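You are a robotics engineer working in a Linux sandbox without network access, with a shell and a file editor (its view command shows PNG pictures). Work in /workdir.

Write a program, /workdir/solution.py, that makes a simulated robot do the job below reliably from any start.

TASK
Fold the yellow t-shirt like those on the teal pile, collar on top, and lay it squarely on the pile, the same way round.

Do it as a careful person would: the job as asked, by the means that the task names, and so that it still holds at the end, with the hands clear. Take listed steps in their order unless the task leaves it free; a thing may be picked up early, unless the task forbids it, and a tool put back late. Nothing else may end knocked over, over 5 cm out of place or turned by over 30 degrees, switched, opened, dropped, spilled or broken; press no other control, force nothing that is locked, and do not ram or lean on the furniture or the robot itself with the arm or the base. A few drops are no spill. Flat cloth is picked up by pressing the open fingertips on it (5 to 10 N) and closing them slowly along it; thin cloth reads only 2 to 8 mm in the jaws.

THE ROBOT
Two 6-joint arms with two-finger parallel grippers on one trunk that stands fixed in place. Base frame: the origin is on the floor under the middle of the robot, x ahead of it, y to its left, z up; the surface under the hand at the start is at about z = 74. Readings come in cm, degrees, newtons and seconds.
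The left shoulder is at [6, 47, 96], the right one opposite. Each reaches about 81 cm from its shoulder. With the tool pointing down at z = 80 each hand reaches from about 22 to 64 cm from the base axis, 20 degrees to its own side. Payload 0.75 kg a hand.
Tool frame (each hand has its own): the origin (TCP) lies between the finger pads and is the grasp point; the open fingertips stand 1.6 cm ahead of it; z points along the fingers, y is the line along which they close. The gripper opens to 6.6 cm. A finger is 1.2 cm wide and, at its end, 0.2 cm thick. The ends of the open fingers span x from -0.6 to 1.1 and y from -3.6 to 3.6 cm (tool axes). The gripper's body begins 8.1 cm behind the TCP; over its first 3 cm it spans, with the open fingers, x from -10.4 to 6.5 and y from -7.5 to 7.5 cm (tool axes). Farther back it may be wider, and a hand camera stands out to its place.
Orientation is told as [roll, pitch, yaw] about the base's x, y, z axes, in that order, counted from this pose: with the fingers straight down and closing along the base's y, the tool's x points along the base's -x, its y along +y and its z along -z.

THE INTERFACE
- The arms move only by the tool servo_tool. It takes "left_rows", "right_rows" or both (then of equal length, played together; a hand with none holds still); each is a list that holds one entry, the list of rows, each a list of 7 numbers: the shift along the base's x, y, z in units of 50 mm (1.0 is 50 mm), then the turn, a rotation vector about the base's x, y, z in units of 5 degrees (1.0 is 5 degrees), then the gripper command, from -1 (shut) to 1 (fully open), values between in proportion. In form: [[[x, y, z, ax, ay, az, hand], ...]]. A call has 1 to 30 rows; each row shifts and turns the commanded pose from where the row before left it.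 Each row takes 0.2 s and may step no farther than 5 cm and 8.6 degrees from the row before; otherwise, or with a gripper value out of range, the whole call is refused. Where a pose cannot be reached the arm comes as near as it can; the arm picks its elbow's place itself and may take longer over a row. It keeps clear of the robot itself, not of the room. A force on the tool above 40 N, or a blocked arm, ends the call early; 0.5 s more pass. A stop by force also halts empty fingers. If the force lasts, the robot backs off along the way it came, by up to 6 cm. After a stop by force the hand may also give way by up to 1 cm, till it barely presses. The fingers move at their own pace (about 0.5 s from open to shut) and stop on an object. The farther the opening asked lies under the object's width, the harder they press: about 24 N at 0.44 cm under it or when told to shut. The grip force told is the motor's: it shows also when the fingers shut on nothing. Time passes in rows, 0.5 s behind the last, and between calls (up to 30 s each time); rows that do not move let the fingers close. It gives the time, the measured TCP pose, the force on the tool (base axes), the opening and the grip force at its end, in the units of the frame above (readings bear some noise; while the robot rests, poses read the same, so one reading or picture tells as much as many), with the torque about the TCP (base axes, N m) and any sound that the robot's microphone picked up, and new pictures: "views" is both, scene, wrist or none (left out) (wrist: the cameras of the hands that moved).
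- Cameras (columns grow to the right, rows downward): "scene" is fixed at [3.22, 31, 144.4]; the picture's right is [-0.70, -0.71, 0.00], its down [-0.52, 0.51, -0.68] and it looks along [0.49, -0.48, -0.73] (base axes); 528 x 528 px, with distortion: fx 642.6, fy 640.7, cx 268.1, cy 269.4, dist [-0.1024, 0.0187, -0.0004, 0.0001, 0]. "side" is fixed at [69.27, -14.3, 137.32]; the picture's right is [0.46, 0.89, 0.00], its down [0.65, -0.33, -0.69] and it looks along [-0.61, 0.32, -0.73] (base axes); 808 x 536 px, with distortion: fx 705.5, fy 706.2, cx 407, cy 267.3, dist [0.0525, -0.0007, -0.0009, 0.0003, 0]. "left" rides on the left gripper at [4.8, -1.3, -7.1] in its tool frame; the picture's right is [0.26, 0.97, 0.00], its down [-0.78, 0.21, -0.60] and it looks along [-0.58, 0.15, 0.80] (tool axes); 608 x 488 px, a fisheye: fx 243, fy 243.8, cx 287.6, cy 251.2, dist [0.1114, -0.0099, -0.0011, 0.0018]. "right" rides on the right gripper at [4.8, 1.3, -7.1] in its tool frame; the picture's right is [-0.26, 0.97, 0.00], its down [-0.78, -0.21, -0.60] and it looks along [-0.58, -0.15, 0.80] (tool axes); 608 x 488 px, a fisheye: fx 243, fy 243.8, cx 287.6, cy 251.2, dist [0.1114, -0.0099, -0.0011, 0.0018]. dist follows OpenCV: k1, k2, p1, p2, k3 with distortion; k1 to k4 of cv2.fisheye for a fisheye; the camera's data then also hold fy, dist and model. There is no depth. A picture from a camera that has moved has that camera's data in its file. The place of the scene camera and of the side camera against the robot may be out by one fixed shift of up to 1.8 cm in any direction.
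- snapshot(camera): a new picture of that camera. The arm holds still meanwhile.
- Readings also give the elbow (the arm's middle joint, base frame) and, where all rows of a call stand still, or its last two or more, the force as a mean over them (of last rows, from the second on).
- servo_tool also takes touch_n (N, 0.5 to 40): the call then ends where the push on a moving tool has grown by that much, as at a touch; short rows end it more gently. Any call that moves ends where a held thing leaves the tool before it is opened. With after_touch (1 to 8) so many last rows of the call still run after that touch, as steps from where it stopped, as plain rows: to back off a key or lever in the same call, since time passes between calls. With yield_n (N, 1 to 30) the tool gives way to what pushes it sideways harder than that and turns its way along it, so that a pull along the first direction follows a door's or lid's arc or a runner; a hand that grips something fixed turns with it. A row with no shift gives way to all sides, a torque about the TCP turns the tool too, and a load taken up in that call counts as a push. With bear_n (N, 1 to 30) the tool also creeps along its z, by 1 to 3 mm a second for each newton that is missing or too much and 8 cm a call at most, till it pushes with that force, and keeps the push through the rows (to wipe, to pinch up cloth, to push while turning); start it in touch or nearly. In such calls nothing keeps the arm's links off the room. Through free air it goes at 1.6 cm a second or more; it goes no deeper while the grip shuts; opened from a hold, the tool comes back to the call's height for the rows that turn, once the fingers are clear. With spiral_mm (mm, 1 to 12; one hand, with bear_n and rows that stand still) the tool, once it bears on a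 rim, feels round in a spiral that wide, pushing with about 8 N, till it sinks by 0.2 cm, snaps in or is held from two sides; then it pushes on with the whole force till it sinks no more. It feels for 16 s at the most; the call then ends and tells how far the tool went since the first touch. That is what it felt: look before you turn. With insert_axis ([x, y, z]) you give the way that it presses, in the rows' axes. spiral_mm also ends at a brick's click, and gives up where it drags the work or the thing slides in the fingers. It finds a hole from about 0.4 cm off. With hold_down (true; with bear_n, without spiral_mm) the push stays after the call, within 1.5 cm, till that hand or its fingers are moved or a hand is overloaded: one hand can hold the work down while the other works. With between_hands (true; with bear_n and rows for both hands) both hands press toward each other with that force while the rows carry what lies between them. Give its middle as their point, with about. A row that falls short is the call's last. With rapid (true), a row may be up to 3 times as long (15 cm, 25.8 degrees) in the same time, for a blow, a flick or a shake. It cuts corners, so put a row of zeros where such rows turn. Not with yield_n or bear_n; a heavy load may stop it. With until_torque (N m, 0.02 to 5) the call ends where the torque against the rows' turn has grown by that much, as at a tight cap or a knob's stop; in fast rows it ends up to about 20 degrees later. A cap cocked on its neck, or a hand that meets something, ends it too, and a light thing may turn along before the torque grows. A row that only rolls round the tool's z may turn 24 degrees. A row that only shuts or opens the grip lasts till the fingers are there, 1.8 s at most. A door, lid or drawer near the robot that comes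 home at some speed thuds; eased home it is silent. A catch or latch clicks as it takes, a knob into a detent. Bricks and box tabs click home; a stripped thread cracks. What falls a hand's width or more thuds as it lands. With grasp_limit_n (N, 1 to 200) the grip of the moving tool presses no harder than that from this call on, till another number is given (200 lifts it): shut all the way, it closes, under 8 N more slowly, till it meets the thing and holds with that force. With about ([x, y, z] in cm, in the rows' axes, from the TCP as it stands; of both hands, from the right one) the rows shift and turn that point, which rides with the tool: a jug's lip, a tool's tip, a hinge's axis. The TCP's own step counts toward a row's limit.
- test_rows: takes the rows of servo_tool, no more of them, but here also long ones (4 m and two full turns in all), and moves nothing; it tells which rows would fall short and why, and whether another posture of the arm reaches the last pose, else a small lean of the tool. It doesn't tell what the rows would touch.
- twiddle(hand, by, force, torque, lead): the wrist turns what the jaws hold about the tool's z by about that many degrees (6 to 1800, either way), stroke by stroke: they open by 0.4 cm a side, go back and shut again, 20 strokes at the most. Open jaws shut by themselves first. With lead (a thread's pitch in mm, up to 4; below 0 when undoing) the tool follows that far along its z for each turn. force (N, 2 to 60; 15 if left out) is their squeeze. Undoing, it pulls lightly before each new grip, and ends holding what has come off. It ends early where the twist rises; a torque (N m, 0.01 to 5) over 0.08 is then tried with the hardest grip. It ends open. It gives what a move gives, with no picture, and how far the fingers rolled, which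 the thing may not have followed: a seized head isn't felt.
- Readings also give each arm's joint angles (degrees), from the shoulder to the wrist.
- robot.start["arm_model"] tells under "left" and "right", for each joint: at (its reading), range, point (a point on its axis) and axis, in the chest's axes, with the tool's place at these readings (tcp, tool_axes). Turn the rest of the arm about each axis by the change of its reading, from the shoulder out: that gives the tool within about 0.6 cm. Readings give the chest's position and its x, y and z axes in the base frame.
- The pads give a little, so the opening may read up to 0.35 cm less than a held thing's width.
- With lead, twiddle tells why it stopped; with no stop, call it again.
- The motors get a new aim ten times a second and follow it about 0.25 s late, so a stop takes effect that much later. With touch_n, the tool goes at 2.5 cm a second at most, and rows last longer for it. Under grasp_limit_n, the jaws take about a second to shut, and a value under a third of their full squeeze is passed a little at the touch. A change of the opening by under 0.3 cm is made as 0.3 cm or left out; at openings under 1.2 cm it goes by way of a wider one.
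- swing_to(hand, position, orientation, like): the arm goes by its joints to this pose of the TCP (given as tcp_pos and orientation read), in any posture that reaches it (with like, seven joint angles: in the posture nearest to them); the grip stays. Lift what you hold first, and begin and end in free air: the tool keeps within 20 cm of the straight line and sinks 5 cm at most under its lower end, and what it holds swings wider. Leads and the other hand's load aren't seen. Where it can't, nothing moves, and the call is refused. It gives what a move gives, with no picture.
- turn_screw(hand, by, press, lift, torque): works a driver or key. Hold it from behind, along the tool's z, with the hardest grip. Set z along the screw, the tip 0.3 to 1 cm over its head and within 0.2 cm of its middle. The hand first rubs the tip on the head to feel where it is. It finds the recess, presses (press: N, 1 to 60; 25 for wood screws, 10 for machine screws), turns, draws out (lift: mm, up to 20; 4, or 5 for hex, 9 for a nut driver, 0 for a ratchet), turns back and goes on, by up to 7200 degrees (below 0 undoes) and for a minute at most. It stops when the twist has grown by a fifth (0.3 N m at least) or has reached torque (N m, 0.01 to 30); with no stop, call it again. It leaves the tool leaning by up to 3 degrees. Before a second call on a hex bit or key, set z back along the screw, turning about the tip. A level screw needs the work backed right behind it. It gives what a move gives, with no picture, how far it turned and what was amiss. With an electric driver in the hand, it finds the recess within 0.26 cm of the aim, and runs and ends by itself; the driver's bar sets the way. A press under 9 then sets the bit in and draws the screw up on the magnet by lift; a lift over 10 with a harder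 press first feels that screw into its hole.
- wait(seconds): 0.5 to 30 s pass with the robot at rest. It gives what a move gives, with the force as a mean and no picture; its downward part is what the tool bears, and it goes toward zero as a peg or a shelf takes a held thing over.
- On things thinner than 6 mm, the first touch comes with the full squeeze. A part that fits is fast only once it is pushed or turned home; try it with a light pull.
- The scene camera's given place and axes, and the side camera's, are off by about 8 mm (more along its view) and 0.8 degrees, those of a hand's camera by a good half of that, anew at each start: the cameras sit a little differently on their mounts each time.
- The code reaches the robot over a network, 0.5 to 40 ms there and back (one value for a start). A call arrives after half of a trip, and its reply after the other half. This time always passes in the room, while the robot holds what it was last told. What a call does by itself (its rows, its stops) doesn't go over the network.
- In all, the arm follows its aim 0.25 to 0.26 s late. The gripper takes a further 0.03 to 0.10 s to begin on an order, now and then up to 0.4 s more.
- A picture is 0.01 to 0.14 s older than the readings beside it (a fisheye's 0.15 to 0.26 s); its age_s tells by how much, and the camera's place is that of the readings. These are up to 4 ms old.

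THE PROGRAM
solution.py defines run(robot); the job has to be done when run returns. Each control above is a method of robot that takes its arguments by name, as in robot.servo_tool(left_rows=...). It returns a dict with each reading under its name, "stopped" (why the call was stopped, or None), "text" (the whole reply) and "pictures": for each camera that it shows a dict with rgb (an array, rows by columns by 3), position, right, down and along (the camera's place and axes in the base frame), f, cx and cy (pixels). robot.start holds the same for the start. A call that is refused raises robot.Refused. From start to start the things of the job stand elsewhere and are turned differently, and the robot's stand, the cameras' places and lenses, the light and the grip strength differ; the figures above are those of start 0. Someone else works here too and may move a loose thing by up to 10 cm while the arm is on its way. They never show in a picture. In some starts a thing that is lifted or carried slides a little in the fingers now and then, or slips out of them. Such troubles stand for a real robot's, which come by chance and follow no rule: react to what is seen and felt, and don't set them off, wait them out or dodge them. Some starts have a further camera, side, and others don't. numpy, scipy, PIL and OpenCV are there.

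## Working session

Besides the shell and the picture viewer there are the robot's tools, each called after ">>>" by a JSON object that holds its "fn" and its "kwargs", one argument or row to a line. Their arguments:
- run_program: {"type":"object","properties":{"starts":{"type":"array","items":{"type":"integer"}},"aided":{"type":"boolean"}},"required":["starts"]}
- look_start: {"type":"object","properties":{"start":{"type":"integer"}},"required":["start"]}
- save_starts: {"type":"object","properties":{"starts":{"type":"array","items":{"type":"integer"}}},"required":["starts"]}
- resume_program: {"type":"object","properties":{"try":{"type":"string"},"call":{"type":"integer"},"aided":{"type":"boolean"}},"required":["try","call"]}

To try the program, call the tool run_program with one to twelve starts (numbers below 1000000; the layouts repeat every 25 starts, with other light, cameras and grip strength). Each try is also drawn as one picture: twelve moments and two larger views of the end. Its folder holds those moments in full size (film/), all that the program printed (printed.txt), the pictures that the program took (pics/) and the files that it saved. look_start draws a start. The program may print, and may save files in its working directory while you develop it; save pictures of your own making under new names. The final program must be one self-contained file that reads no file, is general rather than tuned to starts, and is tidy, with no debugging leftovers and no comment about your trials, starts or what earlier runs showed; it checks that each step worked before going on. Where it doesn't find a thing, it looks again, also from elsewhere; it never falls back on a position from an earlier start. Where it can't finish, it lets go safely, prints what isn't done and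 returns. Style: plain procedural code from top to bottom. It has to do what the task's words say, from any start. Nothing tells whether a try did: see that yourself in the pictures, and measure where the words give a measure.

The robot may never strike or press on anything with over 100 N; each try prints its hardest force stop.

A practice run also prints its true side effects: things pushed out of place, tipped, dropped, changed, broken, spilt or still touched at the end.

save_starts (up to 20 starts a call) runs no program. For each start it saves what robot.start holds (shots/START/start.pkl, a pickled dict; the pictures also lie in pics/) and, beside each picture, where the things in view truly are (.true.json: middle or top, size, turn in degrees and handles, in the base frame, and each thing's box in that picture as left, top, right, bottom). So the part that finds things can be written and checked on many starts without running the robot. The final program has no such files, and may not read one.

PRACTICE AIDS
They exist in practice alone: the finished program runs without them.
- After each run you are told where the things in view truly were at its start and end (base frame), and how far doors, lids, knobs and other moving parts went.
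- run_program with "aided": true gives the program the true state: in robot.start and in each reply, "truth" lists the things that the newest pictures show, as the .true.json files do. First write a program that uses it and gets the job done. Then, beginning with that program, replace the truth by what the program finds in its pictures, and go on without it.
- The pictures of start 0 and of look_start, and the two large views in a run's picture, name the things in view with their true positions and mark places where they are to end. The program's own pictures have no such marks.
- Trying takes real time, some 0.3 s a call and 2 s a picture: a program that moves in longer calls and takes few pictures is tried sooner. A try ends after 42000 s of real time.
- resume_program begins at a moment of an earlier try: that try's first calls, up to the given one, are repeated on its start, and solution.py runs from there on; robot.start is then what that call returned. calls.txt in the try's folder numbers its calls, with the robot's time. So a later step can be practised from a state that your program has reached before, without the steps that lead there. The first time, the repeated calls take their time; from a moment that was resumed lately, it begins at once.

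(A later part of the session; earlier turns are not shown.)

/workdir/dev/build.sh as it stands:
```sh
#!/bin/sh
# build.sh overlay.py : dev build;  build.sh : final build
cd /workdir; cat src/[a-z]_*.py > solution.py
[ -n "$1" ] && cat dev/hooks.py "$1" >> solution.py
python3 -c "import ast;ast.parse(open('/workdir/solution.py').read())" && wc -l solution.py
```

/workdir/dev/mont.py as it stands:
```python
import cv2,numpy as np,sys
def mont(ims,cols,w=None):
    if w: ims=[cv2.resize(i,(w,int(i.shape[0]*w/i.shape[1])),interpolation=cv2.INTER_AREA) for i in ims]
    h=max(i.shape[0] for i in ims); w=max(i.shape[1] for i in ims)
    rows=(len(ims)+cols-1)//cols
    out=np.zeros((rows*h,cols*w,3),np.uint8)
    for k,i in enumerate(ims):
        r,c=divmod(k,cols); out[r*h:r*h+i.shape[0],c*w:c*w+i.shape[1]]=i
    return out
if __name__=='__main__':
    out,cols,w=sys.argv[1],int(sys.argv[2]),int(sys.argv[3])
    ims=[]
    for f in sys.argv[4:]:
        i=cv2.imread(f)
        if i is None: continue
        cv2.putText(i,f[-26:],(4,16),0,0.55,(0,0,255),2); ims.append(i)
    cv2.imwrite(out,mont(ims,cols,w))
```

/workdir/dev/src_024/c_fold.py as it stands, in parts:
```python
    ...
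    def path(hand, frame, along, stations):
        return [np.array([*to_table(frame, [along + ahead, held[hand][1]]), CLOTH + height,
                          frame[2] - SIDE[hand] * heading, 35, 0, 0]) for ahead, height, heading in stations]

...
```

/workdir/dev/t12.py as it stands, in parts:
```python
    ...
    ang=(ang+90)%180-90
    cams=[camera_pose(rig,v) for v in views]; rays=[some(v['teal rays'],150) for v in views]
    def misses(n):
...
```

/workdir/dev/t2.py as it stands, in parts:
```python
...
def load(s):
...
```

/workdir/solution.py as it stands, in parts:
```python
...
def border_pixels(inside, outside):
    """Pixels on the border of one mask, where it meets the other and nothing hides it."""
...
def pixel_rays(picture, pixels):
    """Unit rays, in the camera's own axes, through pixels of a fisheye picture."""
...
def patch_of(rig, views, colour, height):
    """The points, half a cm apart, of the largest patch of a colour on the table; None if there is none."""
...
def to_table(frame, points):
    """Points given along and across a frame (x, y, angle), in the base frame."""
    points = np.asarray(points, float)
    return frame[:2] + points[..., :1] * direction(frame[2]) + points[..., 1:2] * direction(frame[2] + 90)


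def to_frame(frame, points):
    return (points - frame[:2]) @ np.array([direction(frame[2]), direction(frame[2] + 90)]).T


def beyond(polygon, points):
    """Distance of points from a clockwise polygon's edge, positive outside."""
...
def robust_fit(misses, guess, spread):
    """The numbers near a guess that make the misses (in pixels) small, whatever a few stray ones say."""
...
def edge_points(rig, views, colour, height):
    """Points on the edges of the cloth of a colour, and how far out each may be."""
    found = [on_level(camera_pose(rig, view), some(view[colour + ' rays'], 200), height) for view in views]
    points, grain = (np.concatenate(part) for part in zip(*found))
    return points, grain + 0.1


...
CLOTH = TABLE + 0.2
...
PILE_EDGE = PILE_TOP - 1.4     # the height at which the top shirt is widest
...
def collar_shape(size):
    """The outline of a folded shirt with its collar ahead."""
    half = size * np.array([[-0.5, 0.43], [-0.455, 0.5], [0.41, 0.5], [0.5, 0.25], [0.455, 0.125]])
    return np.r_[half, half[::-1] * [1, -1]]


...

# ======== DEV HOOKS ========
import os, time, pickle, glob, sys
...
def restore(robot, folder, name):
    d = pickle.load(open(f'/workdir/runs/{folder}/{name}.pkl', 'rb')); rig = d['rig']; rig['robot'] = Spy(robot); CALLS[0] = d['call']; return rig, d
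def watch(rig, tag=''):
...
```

View /tmp/m.png

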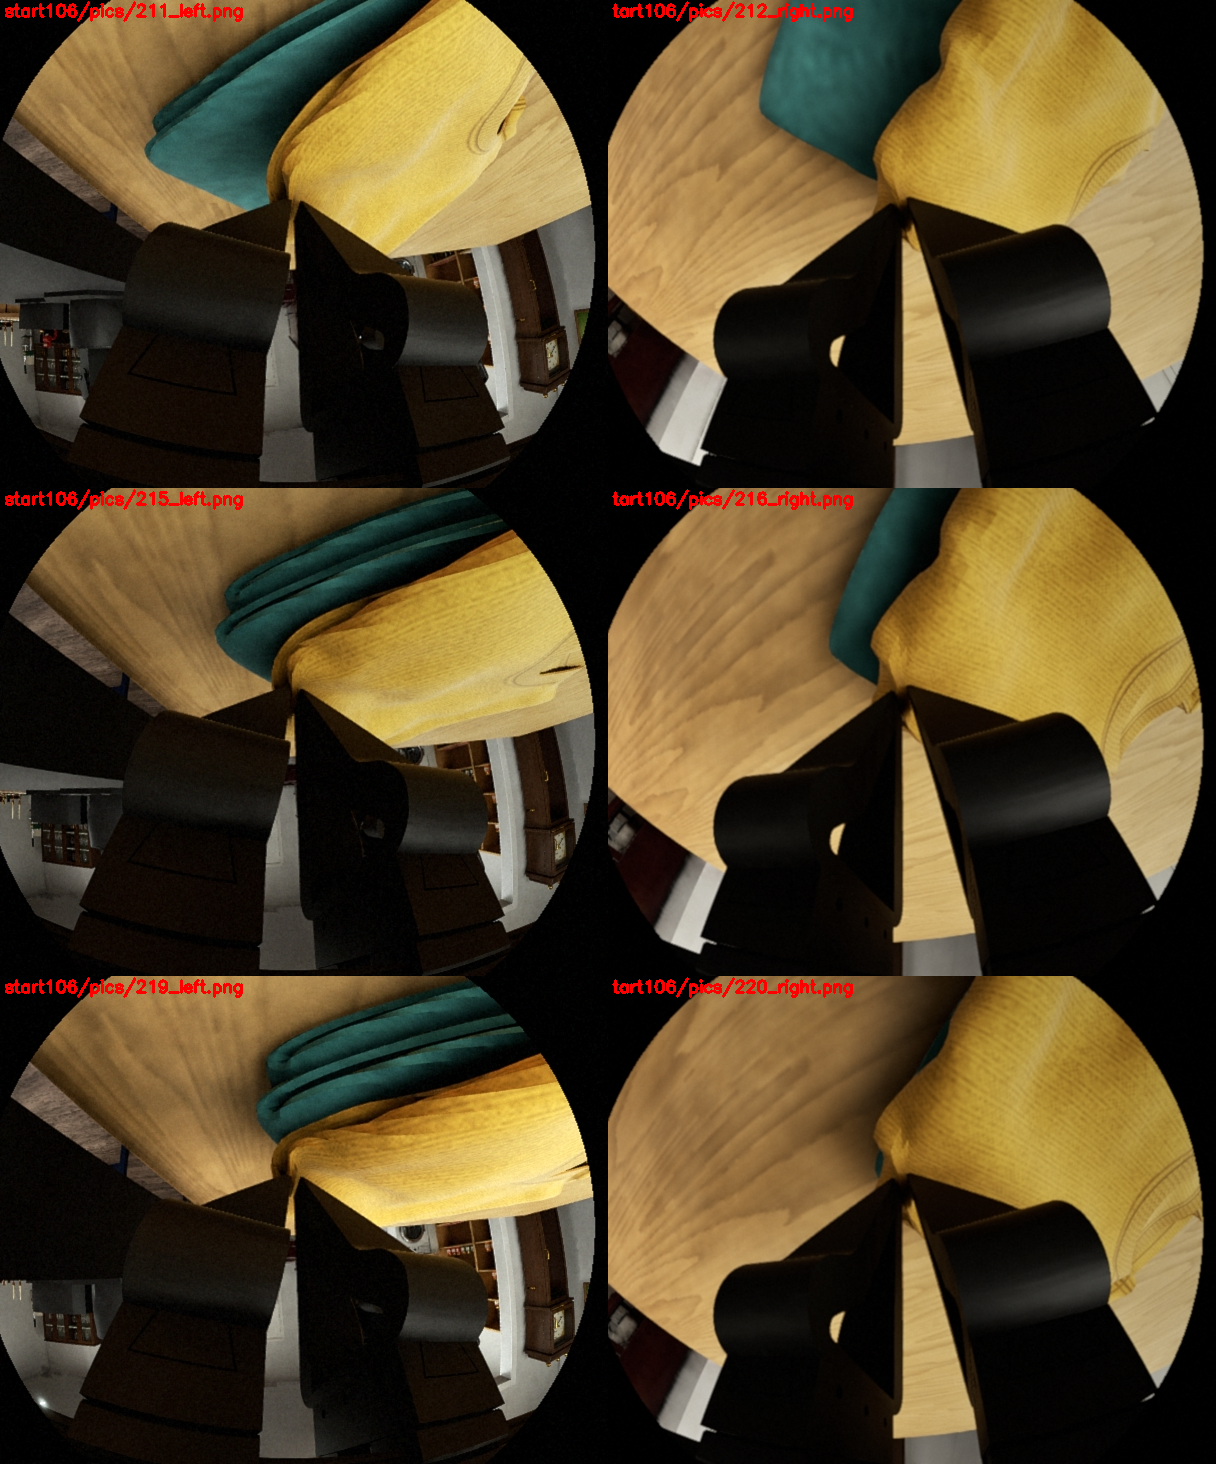

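```bash
cd /workdir && ls runs/031_start108/*.png; grep -E "HELD|FIT|fit miss" runs/031_start108/log.txt | cut -c1-200; python3 dev/mont.py /tmp/m.png 3 560 runs/031_start108/top1_1.png runs/031_start108/top2_1.png runs/031_start108/end1.png; grep -n -A8 "'left': (0.09" runs/031_start108/log.txt | cut -c1-170
```

```text
runs/031_start108/end1.png
runs/031_start108/end2.png
runs/031_start108/end3.png
runs/031_start108/film.png
runs/031_start108/packet1.png
runs/031_start108/packet2.png
runs/031_start108/top0_1.png
runs/031_start108/top0_2.png
runs/031_start108/top0_3.png
runs/031_start108/top1_1.png
runs/031_start108/top1_2.png
runs/031_start108/top2_1.png
fit miss 0.9 length 45.6
FIT top0_1 [19.43  6.07  5.45] {}
fit miss 0.8 length 45.1
FIT top0_2 [20.3   4.    1.67] {}
fit miss 1.0 length 45.1
FIT top0_3 [23.55  3.93  2.02] {}
HELD {'right': (0.42, [56.1, -16.7]), 'left': (0.21, [26.5, -11.2])}
fit miss 0.9 length 45.1
FIT top1_1 [23.59  2.54  3.95] {-1: array([9.74, 9.49, 8.6 ])}
fit miss 1.0 length 44.8
FIT top1_2 [23.5  -4.21 -1.85] {-1: array([9.76, 9.28, 8.97])}
HELD {'left': (0.42, [55.7, 16.7]), 'right': (0.09, [26.4, 10.4])}
fit miss 1.7 length 44.7
FIT top2_1 [23.29 -2.09 -4.29] {-1: array([10.52, 10.14,  8.78]), 1: array([12.07,  8.69,  9.21])}
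HELD {'left': (0.21, [63.9, 1.8]), 'right': (0.3, [63.1, -11.8])}
HELD {'left': (0.18, [41.9, 1.6]), 'right': (0.3, [53.2, -7.2])}
```

View /tmp/m.png

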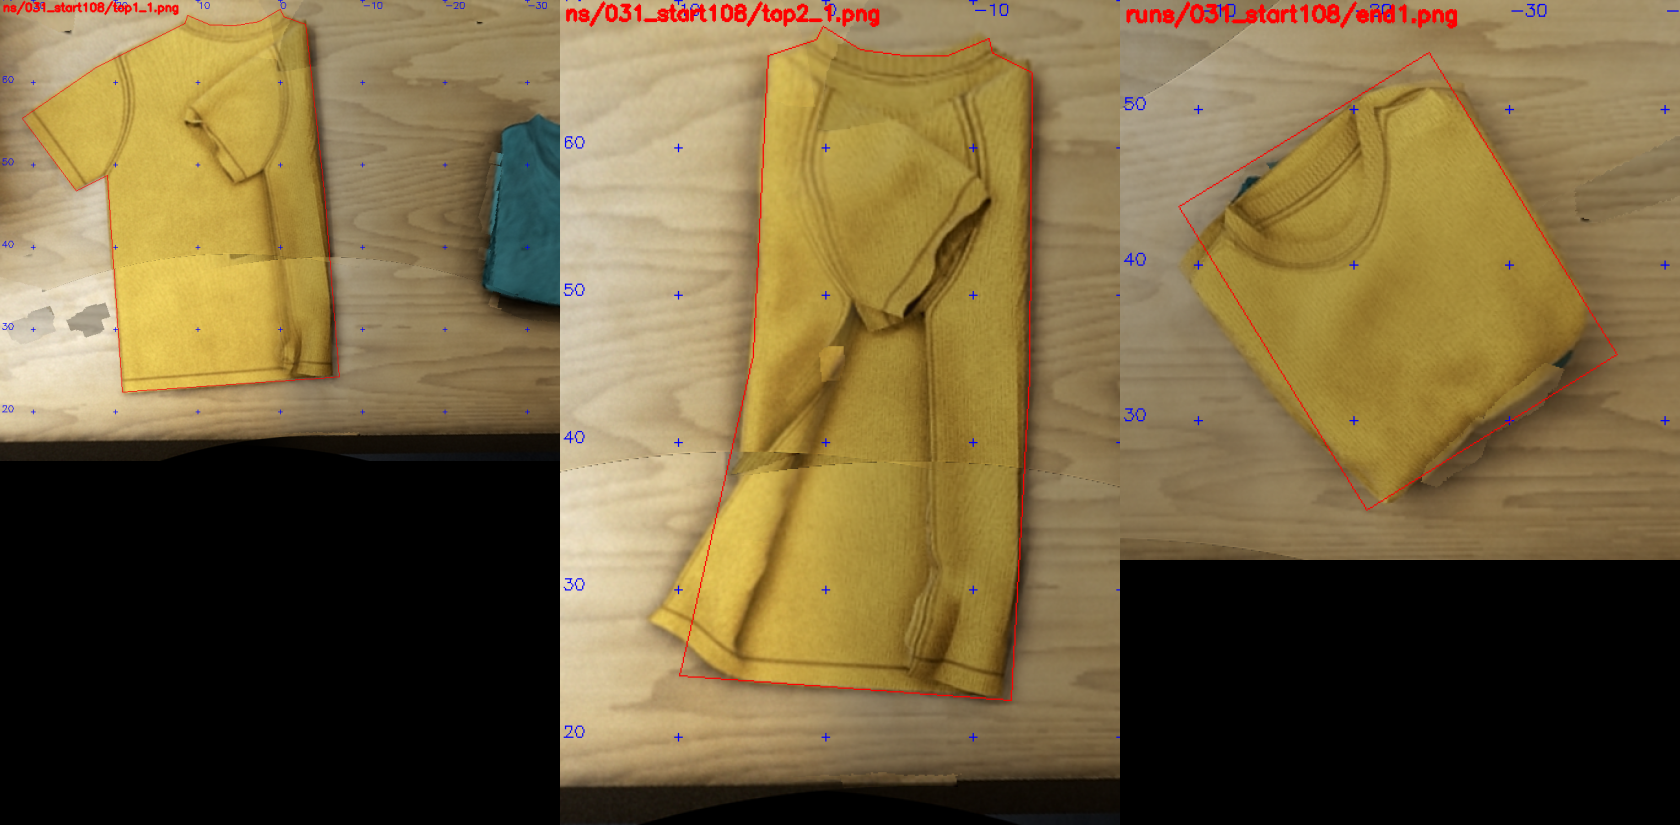

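```bash
cd /workdir && grep -h "TEXT" runs/0{2,3}*/log.txt | sed -E 's/TEXT [0-9]+ [0-9]+//; s/[0-9]+(\.[0-9]+)?/N/g' | cut -c1-140 | sort | uniq -c | sort -rn | head -30; grep -l -E "left the|slipp|leaves" runs/*/log.txt | head -20; grep -h "^HELD" runs/0{27,28,29,30,31}*/log.txt | grep -oE "\((0\.[0-9]+)," | tr -d '(,' | sort -n | uniq -c | head -24 | tr '\n' ' '
```

```text
    171     None right hand out of reach, approached as far as the arm can: row N (row N: the arm would meet the robot's body; short by N cm and N d
    156     None stops so far: N
     97     None left hand out of reach, approached as far as the arm can: row N (row N: the arm would meet the other arm; short by N cm and N degre
     81     None stops so far: N, the hardest at N N
     23     stopped in row N (left hand): the arm was blocked (arm near the other arm); the commanded pose is now the measured one left hand out of 
     17     None right hand out of reach, approached as far as the arm can: row N (row N: the arm would meet the other arm; short by N cm and N degr
     10     stopped in row N (left hand): the arm was blocked (hand on the other arm); the commanded pose is now the measured one left hand out of r
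     10     None the right wrist leant on something, up to N N / stops so far: N
      7     None left hand out of reach, approached as far as the arm can: row N (row N: the arm would meet the robot's body; short by N cm and N de
      4     stopped in row N (left hand): the arm was blocked (hand on the other arm); the commanded pose is now the measured one right hand out of 
      3     stopped in row N (left hand): the force on the tool passed its limit at N N (the readings are from after the stop); the commanded pose i
      2     stopped in row N (right hand): the force on the tool passed its limit at N N (the readings are from after the stop); the commanded pose 
      2     stopped in row N (right hand): the arm was blocked (hand on the other arm); the commanded pose is now the measured one stops so far: N /
      2     stopped in row N (left hand): the arm was blocked (hand on the other arm); the commanded pose is now the measured one the right wrist le
      2     stopped in row N (left hand): the arm was blocked (hand on the other arm); the commanded pose is now the measured one stops so far: N / 
      2     None the right wrist leant on something, up to N N
      1     stopped in row N (right hand): the held thing left the tool; the commanded pose is now the measured one stopped in row N (right hand): t
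      1     stopped in row N (right hand): the arm was blocked (arm near the robot's body); the commanded pose is now the measured one stops so far:
      1     stopped in row N (left hand): the held thing left the tool; the commanded pose is now the measured one stopped in row N (left hand): the
      1     stopped in row N (left hand): the arm was blocked (hand on the robot's body); the commanded pose is now the measured one left hand out o
      1     None right hand out of reach, approached as far as the arm can: row N (row N: the arm can't take that pose from this posture; short by N
      1     None left hand out of reach, approached as far as the arm can: row N (row N: joint N at its end (N is at the shoulder); short by N cm an
runs/009_start20/log.txt
runs/021_start9/log.txt
runs/023_start21/log.txt
     19 0.0       1 0.09       1 0.12       2 0.15       4 0.16       5 0.17       9 0.18       6 0.19      10 0.2       9 0.21      15 0.22      11 0.23       6 0.24      15 0.25      16 0.26       8 0.27       7 0.28      12 0.29      20 0.3      13 0.31      15 0.32       3 0.33       9 0.34       6 0.35 
```

```bash
cd /workdir && for d in runs/029_* runs/031_*; do echo $d $(grep -E "truth (packet|end)" $d/log.txt | sed -E "s/.*truth ([a-z]+[0-9]).*'top_z': ([0-9.]+).*'lies_open': ([0-9.]+).*/\1:\2/" | tr '\n' ' '); done; python3 - <<'EOF'
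import json
for t in json.load(open('/workdir/shots/6/pics/000_scene.true.json'))['things']: print(t)
EOF
```

```text
runs/029_start101 packet1:77.6 packet2:77.2 end1:81.3 end2:81.3 end3:81.3
runs/029_start103 packet1:77.9 packet2:77.9 end1:81.8 end2:82.0
runs/029_start104 packet1:77.4 packet2:77.1 end1:81.1 end2:81.1 end3:81.1 end4:81.1 end5:81.1
runs/029_start110 packet1:77.7 packet2:77.5 end1:81.6 end2:81.5 end3:81.5
runs/029_start117 packet1:77.6 packet2:77.6 end1:81.5 end2:81.6 end3:81.5
runs/029_start119 packet1:77.7 packet2:77.8 packet3:77.8 end1:82.1 end2:82.1 end3:82.1
runs/029_start121 packet1:77.4 packet2:77.5 end1:81.3 end2:81.3 end3:81.3 end4:81.3 end5:81.3 end6:81.3
runs/029_start124 packet1:77.8 packet2:77.7 end1:82.0 end2:82.0 end3:82.0
runs/031_start100 packet1:78.8 packet2:78.5 end1:81.8 end2:81.8 end3:81.7
runs/031_start102 packet1:77.5 packet2:77.4 end1:81.6 end2:81.5
runs/031_start105 packet1:77.4 packet2:77.3 end1:81.3 end2:81.3 end3:81.3
runs/031_start106 packet1:77.7 packet2:77.5 end1:81.4 end2:81.4 end3:81.5 end4:82.6
runs/031_start107 packet1:77.5 packet2:77.4 end1:82.0 end2:82.0 end3:82.0
runs/031_start108 packet1:77.3 packet2:77.4 end1:81.5 end2:81.6 end3:81.6
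runs/031_start109
runs/031_start111 packet1:78.7 packet2:77.7 end1:81.9 end2:81.9
runs/031_start113 packet1:77.3 packet2:77.2 end1:81.4 end2:81.4 end3:81.4
runs/031_start114 packet1:78.0 packet2:77.8 end1:82.0 end2:82.0 end3:81.9
runs/031_start116 packet1:77.6 packet2:77.4 end1:81.3 end2:81.3 end3:81.3
runs/031_start123 packet1:77.8 packet2:77.9 end1:81.3 end2:81.4 end3:81.4
{'name': 'yellow t-shirt', 'centre': [43.5, 6.5, 74.2], 'corners': [[54.8, 31.8, 74.3], [20.2, 22.9, 74.2], [20.5, -10.3, 74.2], [55.2, -18.6, 74.3]], 'top_z': 74.9, 'own_corners': [[20.5, -10.3, 74.2], [20.2, 22.9, 74.2], [54.8, 31.8, 74.3], [55.2, -18.6, 74.3]], 'lies_open': 1.0, 'neck': [63.8, 6.7, 74.2], 'box': [-7, 293, 461, 541]}
{'name': 'folded teal t-shirt', 'centre': [50.3, -36.5, 77.1], 'size': [18.9, 22.9, 2.1], 'yaw': -104.0, 'tilt': 0, 'foot_top_z': [76.1, 78.2]}
{'name': 'folded teal t-shirt', 'centre': [51.0, -37.7, 75.0], 'size': [18.9, 22.9, 2.1], 'yaw': -107.0, 'tilt': 0, 'foot_top_z': [73.8, 76.2]}
```

```bash
cd /workdir && dev/build.sh dev/e17.py >/dev/null && cat > dev/t21.py <<'EOF'
import sys, pickle; sys.path.insert(0, '/workdir')
exec(open('/workdir/solution.py').read().split('# ======== DEV')[0])
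np.set_printoptions(precision=2, suppress=True)
ims = []
for f in sys.argv[1:]:
    d = pickle.load(open(f, 'rb')); rig, views, pile = d['rig'], d['views'], d['pile']
    for v in views:
        axes = np.array([v['picture'][k] for k in ('right', 'down', 'along')])
        px = border_pixels(v['teal'], v['wood'])
        rays = pixel_rays(v['picture'], px); v['teal rays'] = rays[rays @ axes[:, 2] < -0.4]
    points, grain = edge_points(rig, views, 'teal', PILE_EDGE)
    outline = collar_shape(pile['size'] - 1)
    for start in ([0, 0, 0], [3, 2, 4], [-3, -2, -4]):
        fr = robust_fit(lambda frame: beyond(outline, to_frame(frame, points)) / grain, pile['frame'] + start, np.array([3, 3, 4]))
        print(f, len(points), fr, 'rel', to_frame(pile['frame'], fr[:2]), fr[2] - pile['frame'][2])
    im = np.full((400, 400, 3), 255, np.uint8); P = lambda p: np.round(np.c_[200 - 12 * p[:, 1], 200 - 12 * p[:, 0]]).astype(np.int32)
    cv2.polylines(im, [P(outline)], True, (0, 0, 255))
    cv2.polylines(im, [P(to_frame(pile['frame'], to_table(fr, outline)))], True, (0, 200, 0))
    for p in P(to_frame(pile['frame'], points)): cv2.circle(im, tuple(map(int, p)), 1, (255, 0, 0), -1)
    ims.append(im)
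cv2.imwrite('/tmp/m.png', np.hstack(ims))
EOF
python3 dev/t21.py runs/033_start106/high.pkl runs/034_start106/high.pkl runs/034_start106/mid.pkl
```

```text
runs/033_start106/high.pkl 456 [ 38.7  -22.79  38.91] rel [-1.05  0.56] 4.793315423145302
runs/033_start106/high.pkl 456 [ 38.69 -22.79  38.96] rel [-1.05  0.56] 4.841820035295086
runs/033_start106/high.pkl 456 [ 38.7  -22.79  38.89] rel [-1.05  0.56] 4.76670025664847
runs/034_start106/high.pkl 517 [ 39.63 -22.79  32.75] rel [-0.28  0.04] -1.369571141329189
runs/034_start106/high.pkl 517 [ 39.63 -22.78  32.77] rel [-0.28  0.04] -1.348616161610238
runs/034_start106/high.pkl 517 [ 39.63 -22.79  32.73] rel [-0.28  0.04] -1.3905777720713814
runs/034_start106/mid.pkl 298 [ 39.13 -22.37  35.15] rel [-0.45  0.66] 1.0288293046198618
runs/034_start106/mid.pkl 298 [ 39.13 -22.37  35.19] rel [-0.46  0.66] 1.0703062491463058
runs/034_start106/mid.pkl 298 [ 39.14 -22.37  35.1 ] rel [-0.45  0.66] 0.983872903563082
```

View /tmp/m.png

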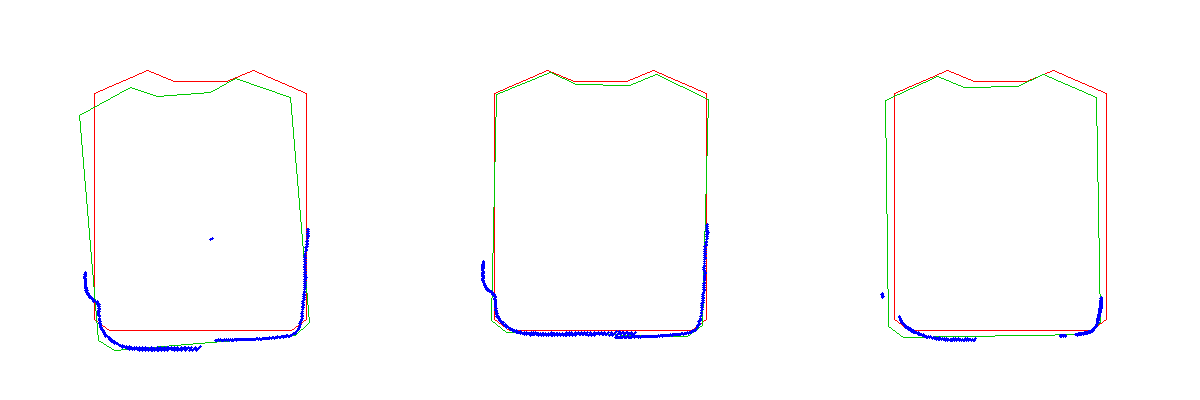

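```bash
cd /workdir && cat > dev/t22.py <<'EOF'
import sys, pickle, glob; sys.path.insert(0, '/workdir')
exec(open('/workdir/solution.py').read().split('# ======== DEV')[0])
np.set_printoptions(precision=1, suppress=True)
for folder in sorted(sum((glob.glob(f'runs/{r}_start*') for r in sys.argv[1:]), [])):
    out = []
    for name in ('top1_1', 'top2_1'):
        try: d = pickle.load(open(f'{folder}/{name}.pkl', 'rb'))
        except FileNotFoundError: continue
        rig, views, shirt = d['rig'], d['views'], d['shirt']; edge = d['pile']['size'][1] / 2
        patch = to_frame(shirt['frame'], patch_of(rig, views, 'yellow', CLOTH + 0.3))
        for side in shirt['folds']:
            o = side * patch[:, 1] - edge
            out.append(f"{name[:4]} {side:+d} " + ' '.join(f'{o[(patch[:, 0] > a) & (patch[:, 0] <= b)].max():4.1f}' for a, b in ((-5, 12), (12, 26), (26, 50))))
    print(folder[5:], round(edge, 1), ' | '.join(out))
EOF
python3 dev/t22.py 029 030 031
```

```text
029_start101 9.4 top1 -1 -1.2 -0.4 -0.8 | top2 -1 -0.5  0.1 -0.1 | top2 +1 -0.7 -0.4 -0.5
029_start103 9.4 top1 -1 -0.5 -0.1 -0.5 | top2 -1  0.1  0.1 -0.5 | top2 +1  0.5  0.1 -0.8
029_start104 9.5 top1 -1 -1.1 -0.5 -1.2 | top2 -1 -0.2  0.2 -0.7 | top2 +1 -0.1 -0.1 -0.7
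029_start110 9.3 top1 +1 -0.5 -0.4 -0.3 | top2 +1 -0.2 -0.5  0.3 | top2 -1 -0.2  0.4 -0.4
029_start117 9.5 top1 +1 -0.9 -0.4 -0.5 | top2 +1 -0.2  0.1 -0.1 | top2 -1 -1.4 -0.0 -0.3
029_start119 9.5 top1 -1 -0.5  0.3 -0.8 | top2 -1  0.6  0.8 -0.1 | top2 +1  0.2  0.5 -0.1
029_start121 9.4 top1 -1 -1.9 -0.9 -1.0 | top2 -1 -1.4 -0.6 -0.7 | top2 +1 -0.7 -0.1 -0.6
029_start124 9.6 top1 -1 -2.4 -1.4 -1.7 | top2 -1 -0.7 -0.2 -0.2 | top2 +1 -0.4  0.6 -0.4Traceback (most recent call last):
  File "/workdir/dev/t22.py", line 9, in <module>
    rig, views, shirt = d['rig'], d['views'], d['shirt']; edge = d['pile']['size'][1] / 2
                                                                 ~~~~~~~~~^^^^^^^^
KeyError: 'size'
```

```bash
cd /workdir && sed -i "s/d\['pile'\]\['size'\]\[1\] \/ 2/d['pile'].get('size', [0, 18.9])[1] \/ 2/" dev/t22.py && python3 dev/t22.py 030 031
```

```text
030_start129 9.4 top1 -1 -1.4 -0.8 -1.2
030_start154 9.4 top1 -1 -0.6 -0.1 -1.0
030_start179 9.4 top1 -1 -0.4 -0.3 -0.6
030_start204 9.4 top1 -1 -1.1 -0.5 -1.3
030_start229 9.4 top1 -1 -1.0 -0.4 -1.0
030_start254 9.4 top1 -1 -1.9 -1.3 -1.1
030_start279 9.4 top1 -1 -1.2 -0.5 -0.4
030_start304 9.4 top1 -1 -0.8 -0.3 -0.8
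030_start329 9.4 top1 -1 -2.2 -1.8 -0.7
030_start354 9.4 top1 -1 -2.1 -1.0 -1.2
030_start379 9.4 top1 -1 -1.3 -1.0 -1.1
030_start404 9.4 top1 -1 -0.4 -0.6 -1.0
031_start100 9.4 top1 -1 -0.7 -0.1 -1.0 | top2 -1 -0.3 -0.0 -0.9 | top2 +1 -0.9 -0.6 -1.0
031_start102 9.5 top1 -1  0.1  0.2 -0.6 | top2 -1  0.7  0.6 -0.5 | top2 +1 -1.3 -0.4 -0.7
031_start105 9.4 top1 -1 -1.0 -0.2 -0.5 | top2 -1 -0.2 -0.2 -0.7 | top2 +1 -0.1 -0.1 -0.6
031_start106 9.3 top1 -1 -1.4 -0.9 -0.9 | top2 -1 -1.0 -0.6  0.3 | top2 +1  0.3  0.2 -0.3
031_start107 9.3 top1 -1 -0.9 -0.3  0.0 | top2 -1 -0.3 -0.2 -0.4 | top2 +1  0.2  0.3 -0.8
031_start108 9.5 top1 -1  0.1  0.1 -0.6 | top2 -1  1.2  0.5 -0.1 | top2 +1  4.4 -0.0 -0.5
031_start109 9.4 top1 -1 -0.4 -0.4 -0.9 | top2 -1  0.8  0.6 -0.4 | top2 +1  0.2 -0.4 -0.9
031_start111 9.4 top1 -1 -1.3 -0.1 -0.3 | top2 -1 -0.5  0.3  0.2 | top2 +1 -0.9 -0.1 -0.4
031_start113 9.4 top1 -1 -0.5 -0.3 -1.0 | top2 -1  0.2  0.2 -0.3 | top2 +1 -0.4  0.1 -0.4
031_start114 9.5 top1 +1 -0.5 -0.1 -0.6 | top2 +1  0.1 -0.0 -0.2 | top2 -1 -0.9  0.2 -0.5
031_start116 9.5 top1 -1 -1.2 -0.5 -0.6 | top2 -1 -0.4 -0.2 -0.4 | top2 +1 -0.0 -0.2 -0.3
031_start123 9.4 top1 -1 -1.8 -1.6 -2.2 | top2 -1 -1.3 -0.8 -1.2 | top2 +1  0.0  0.0 -0.0
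```

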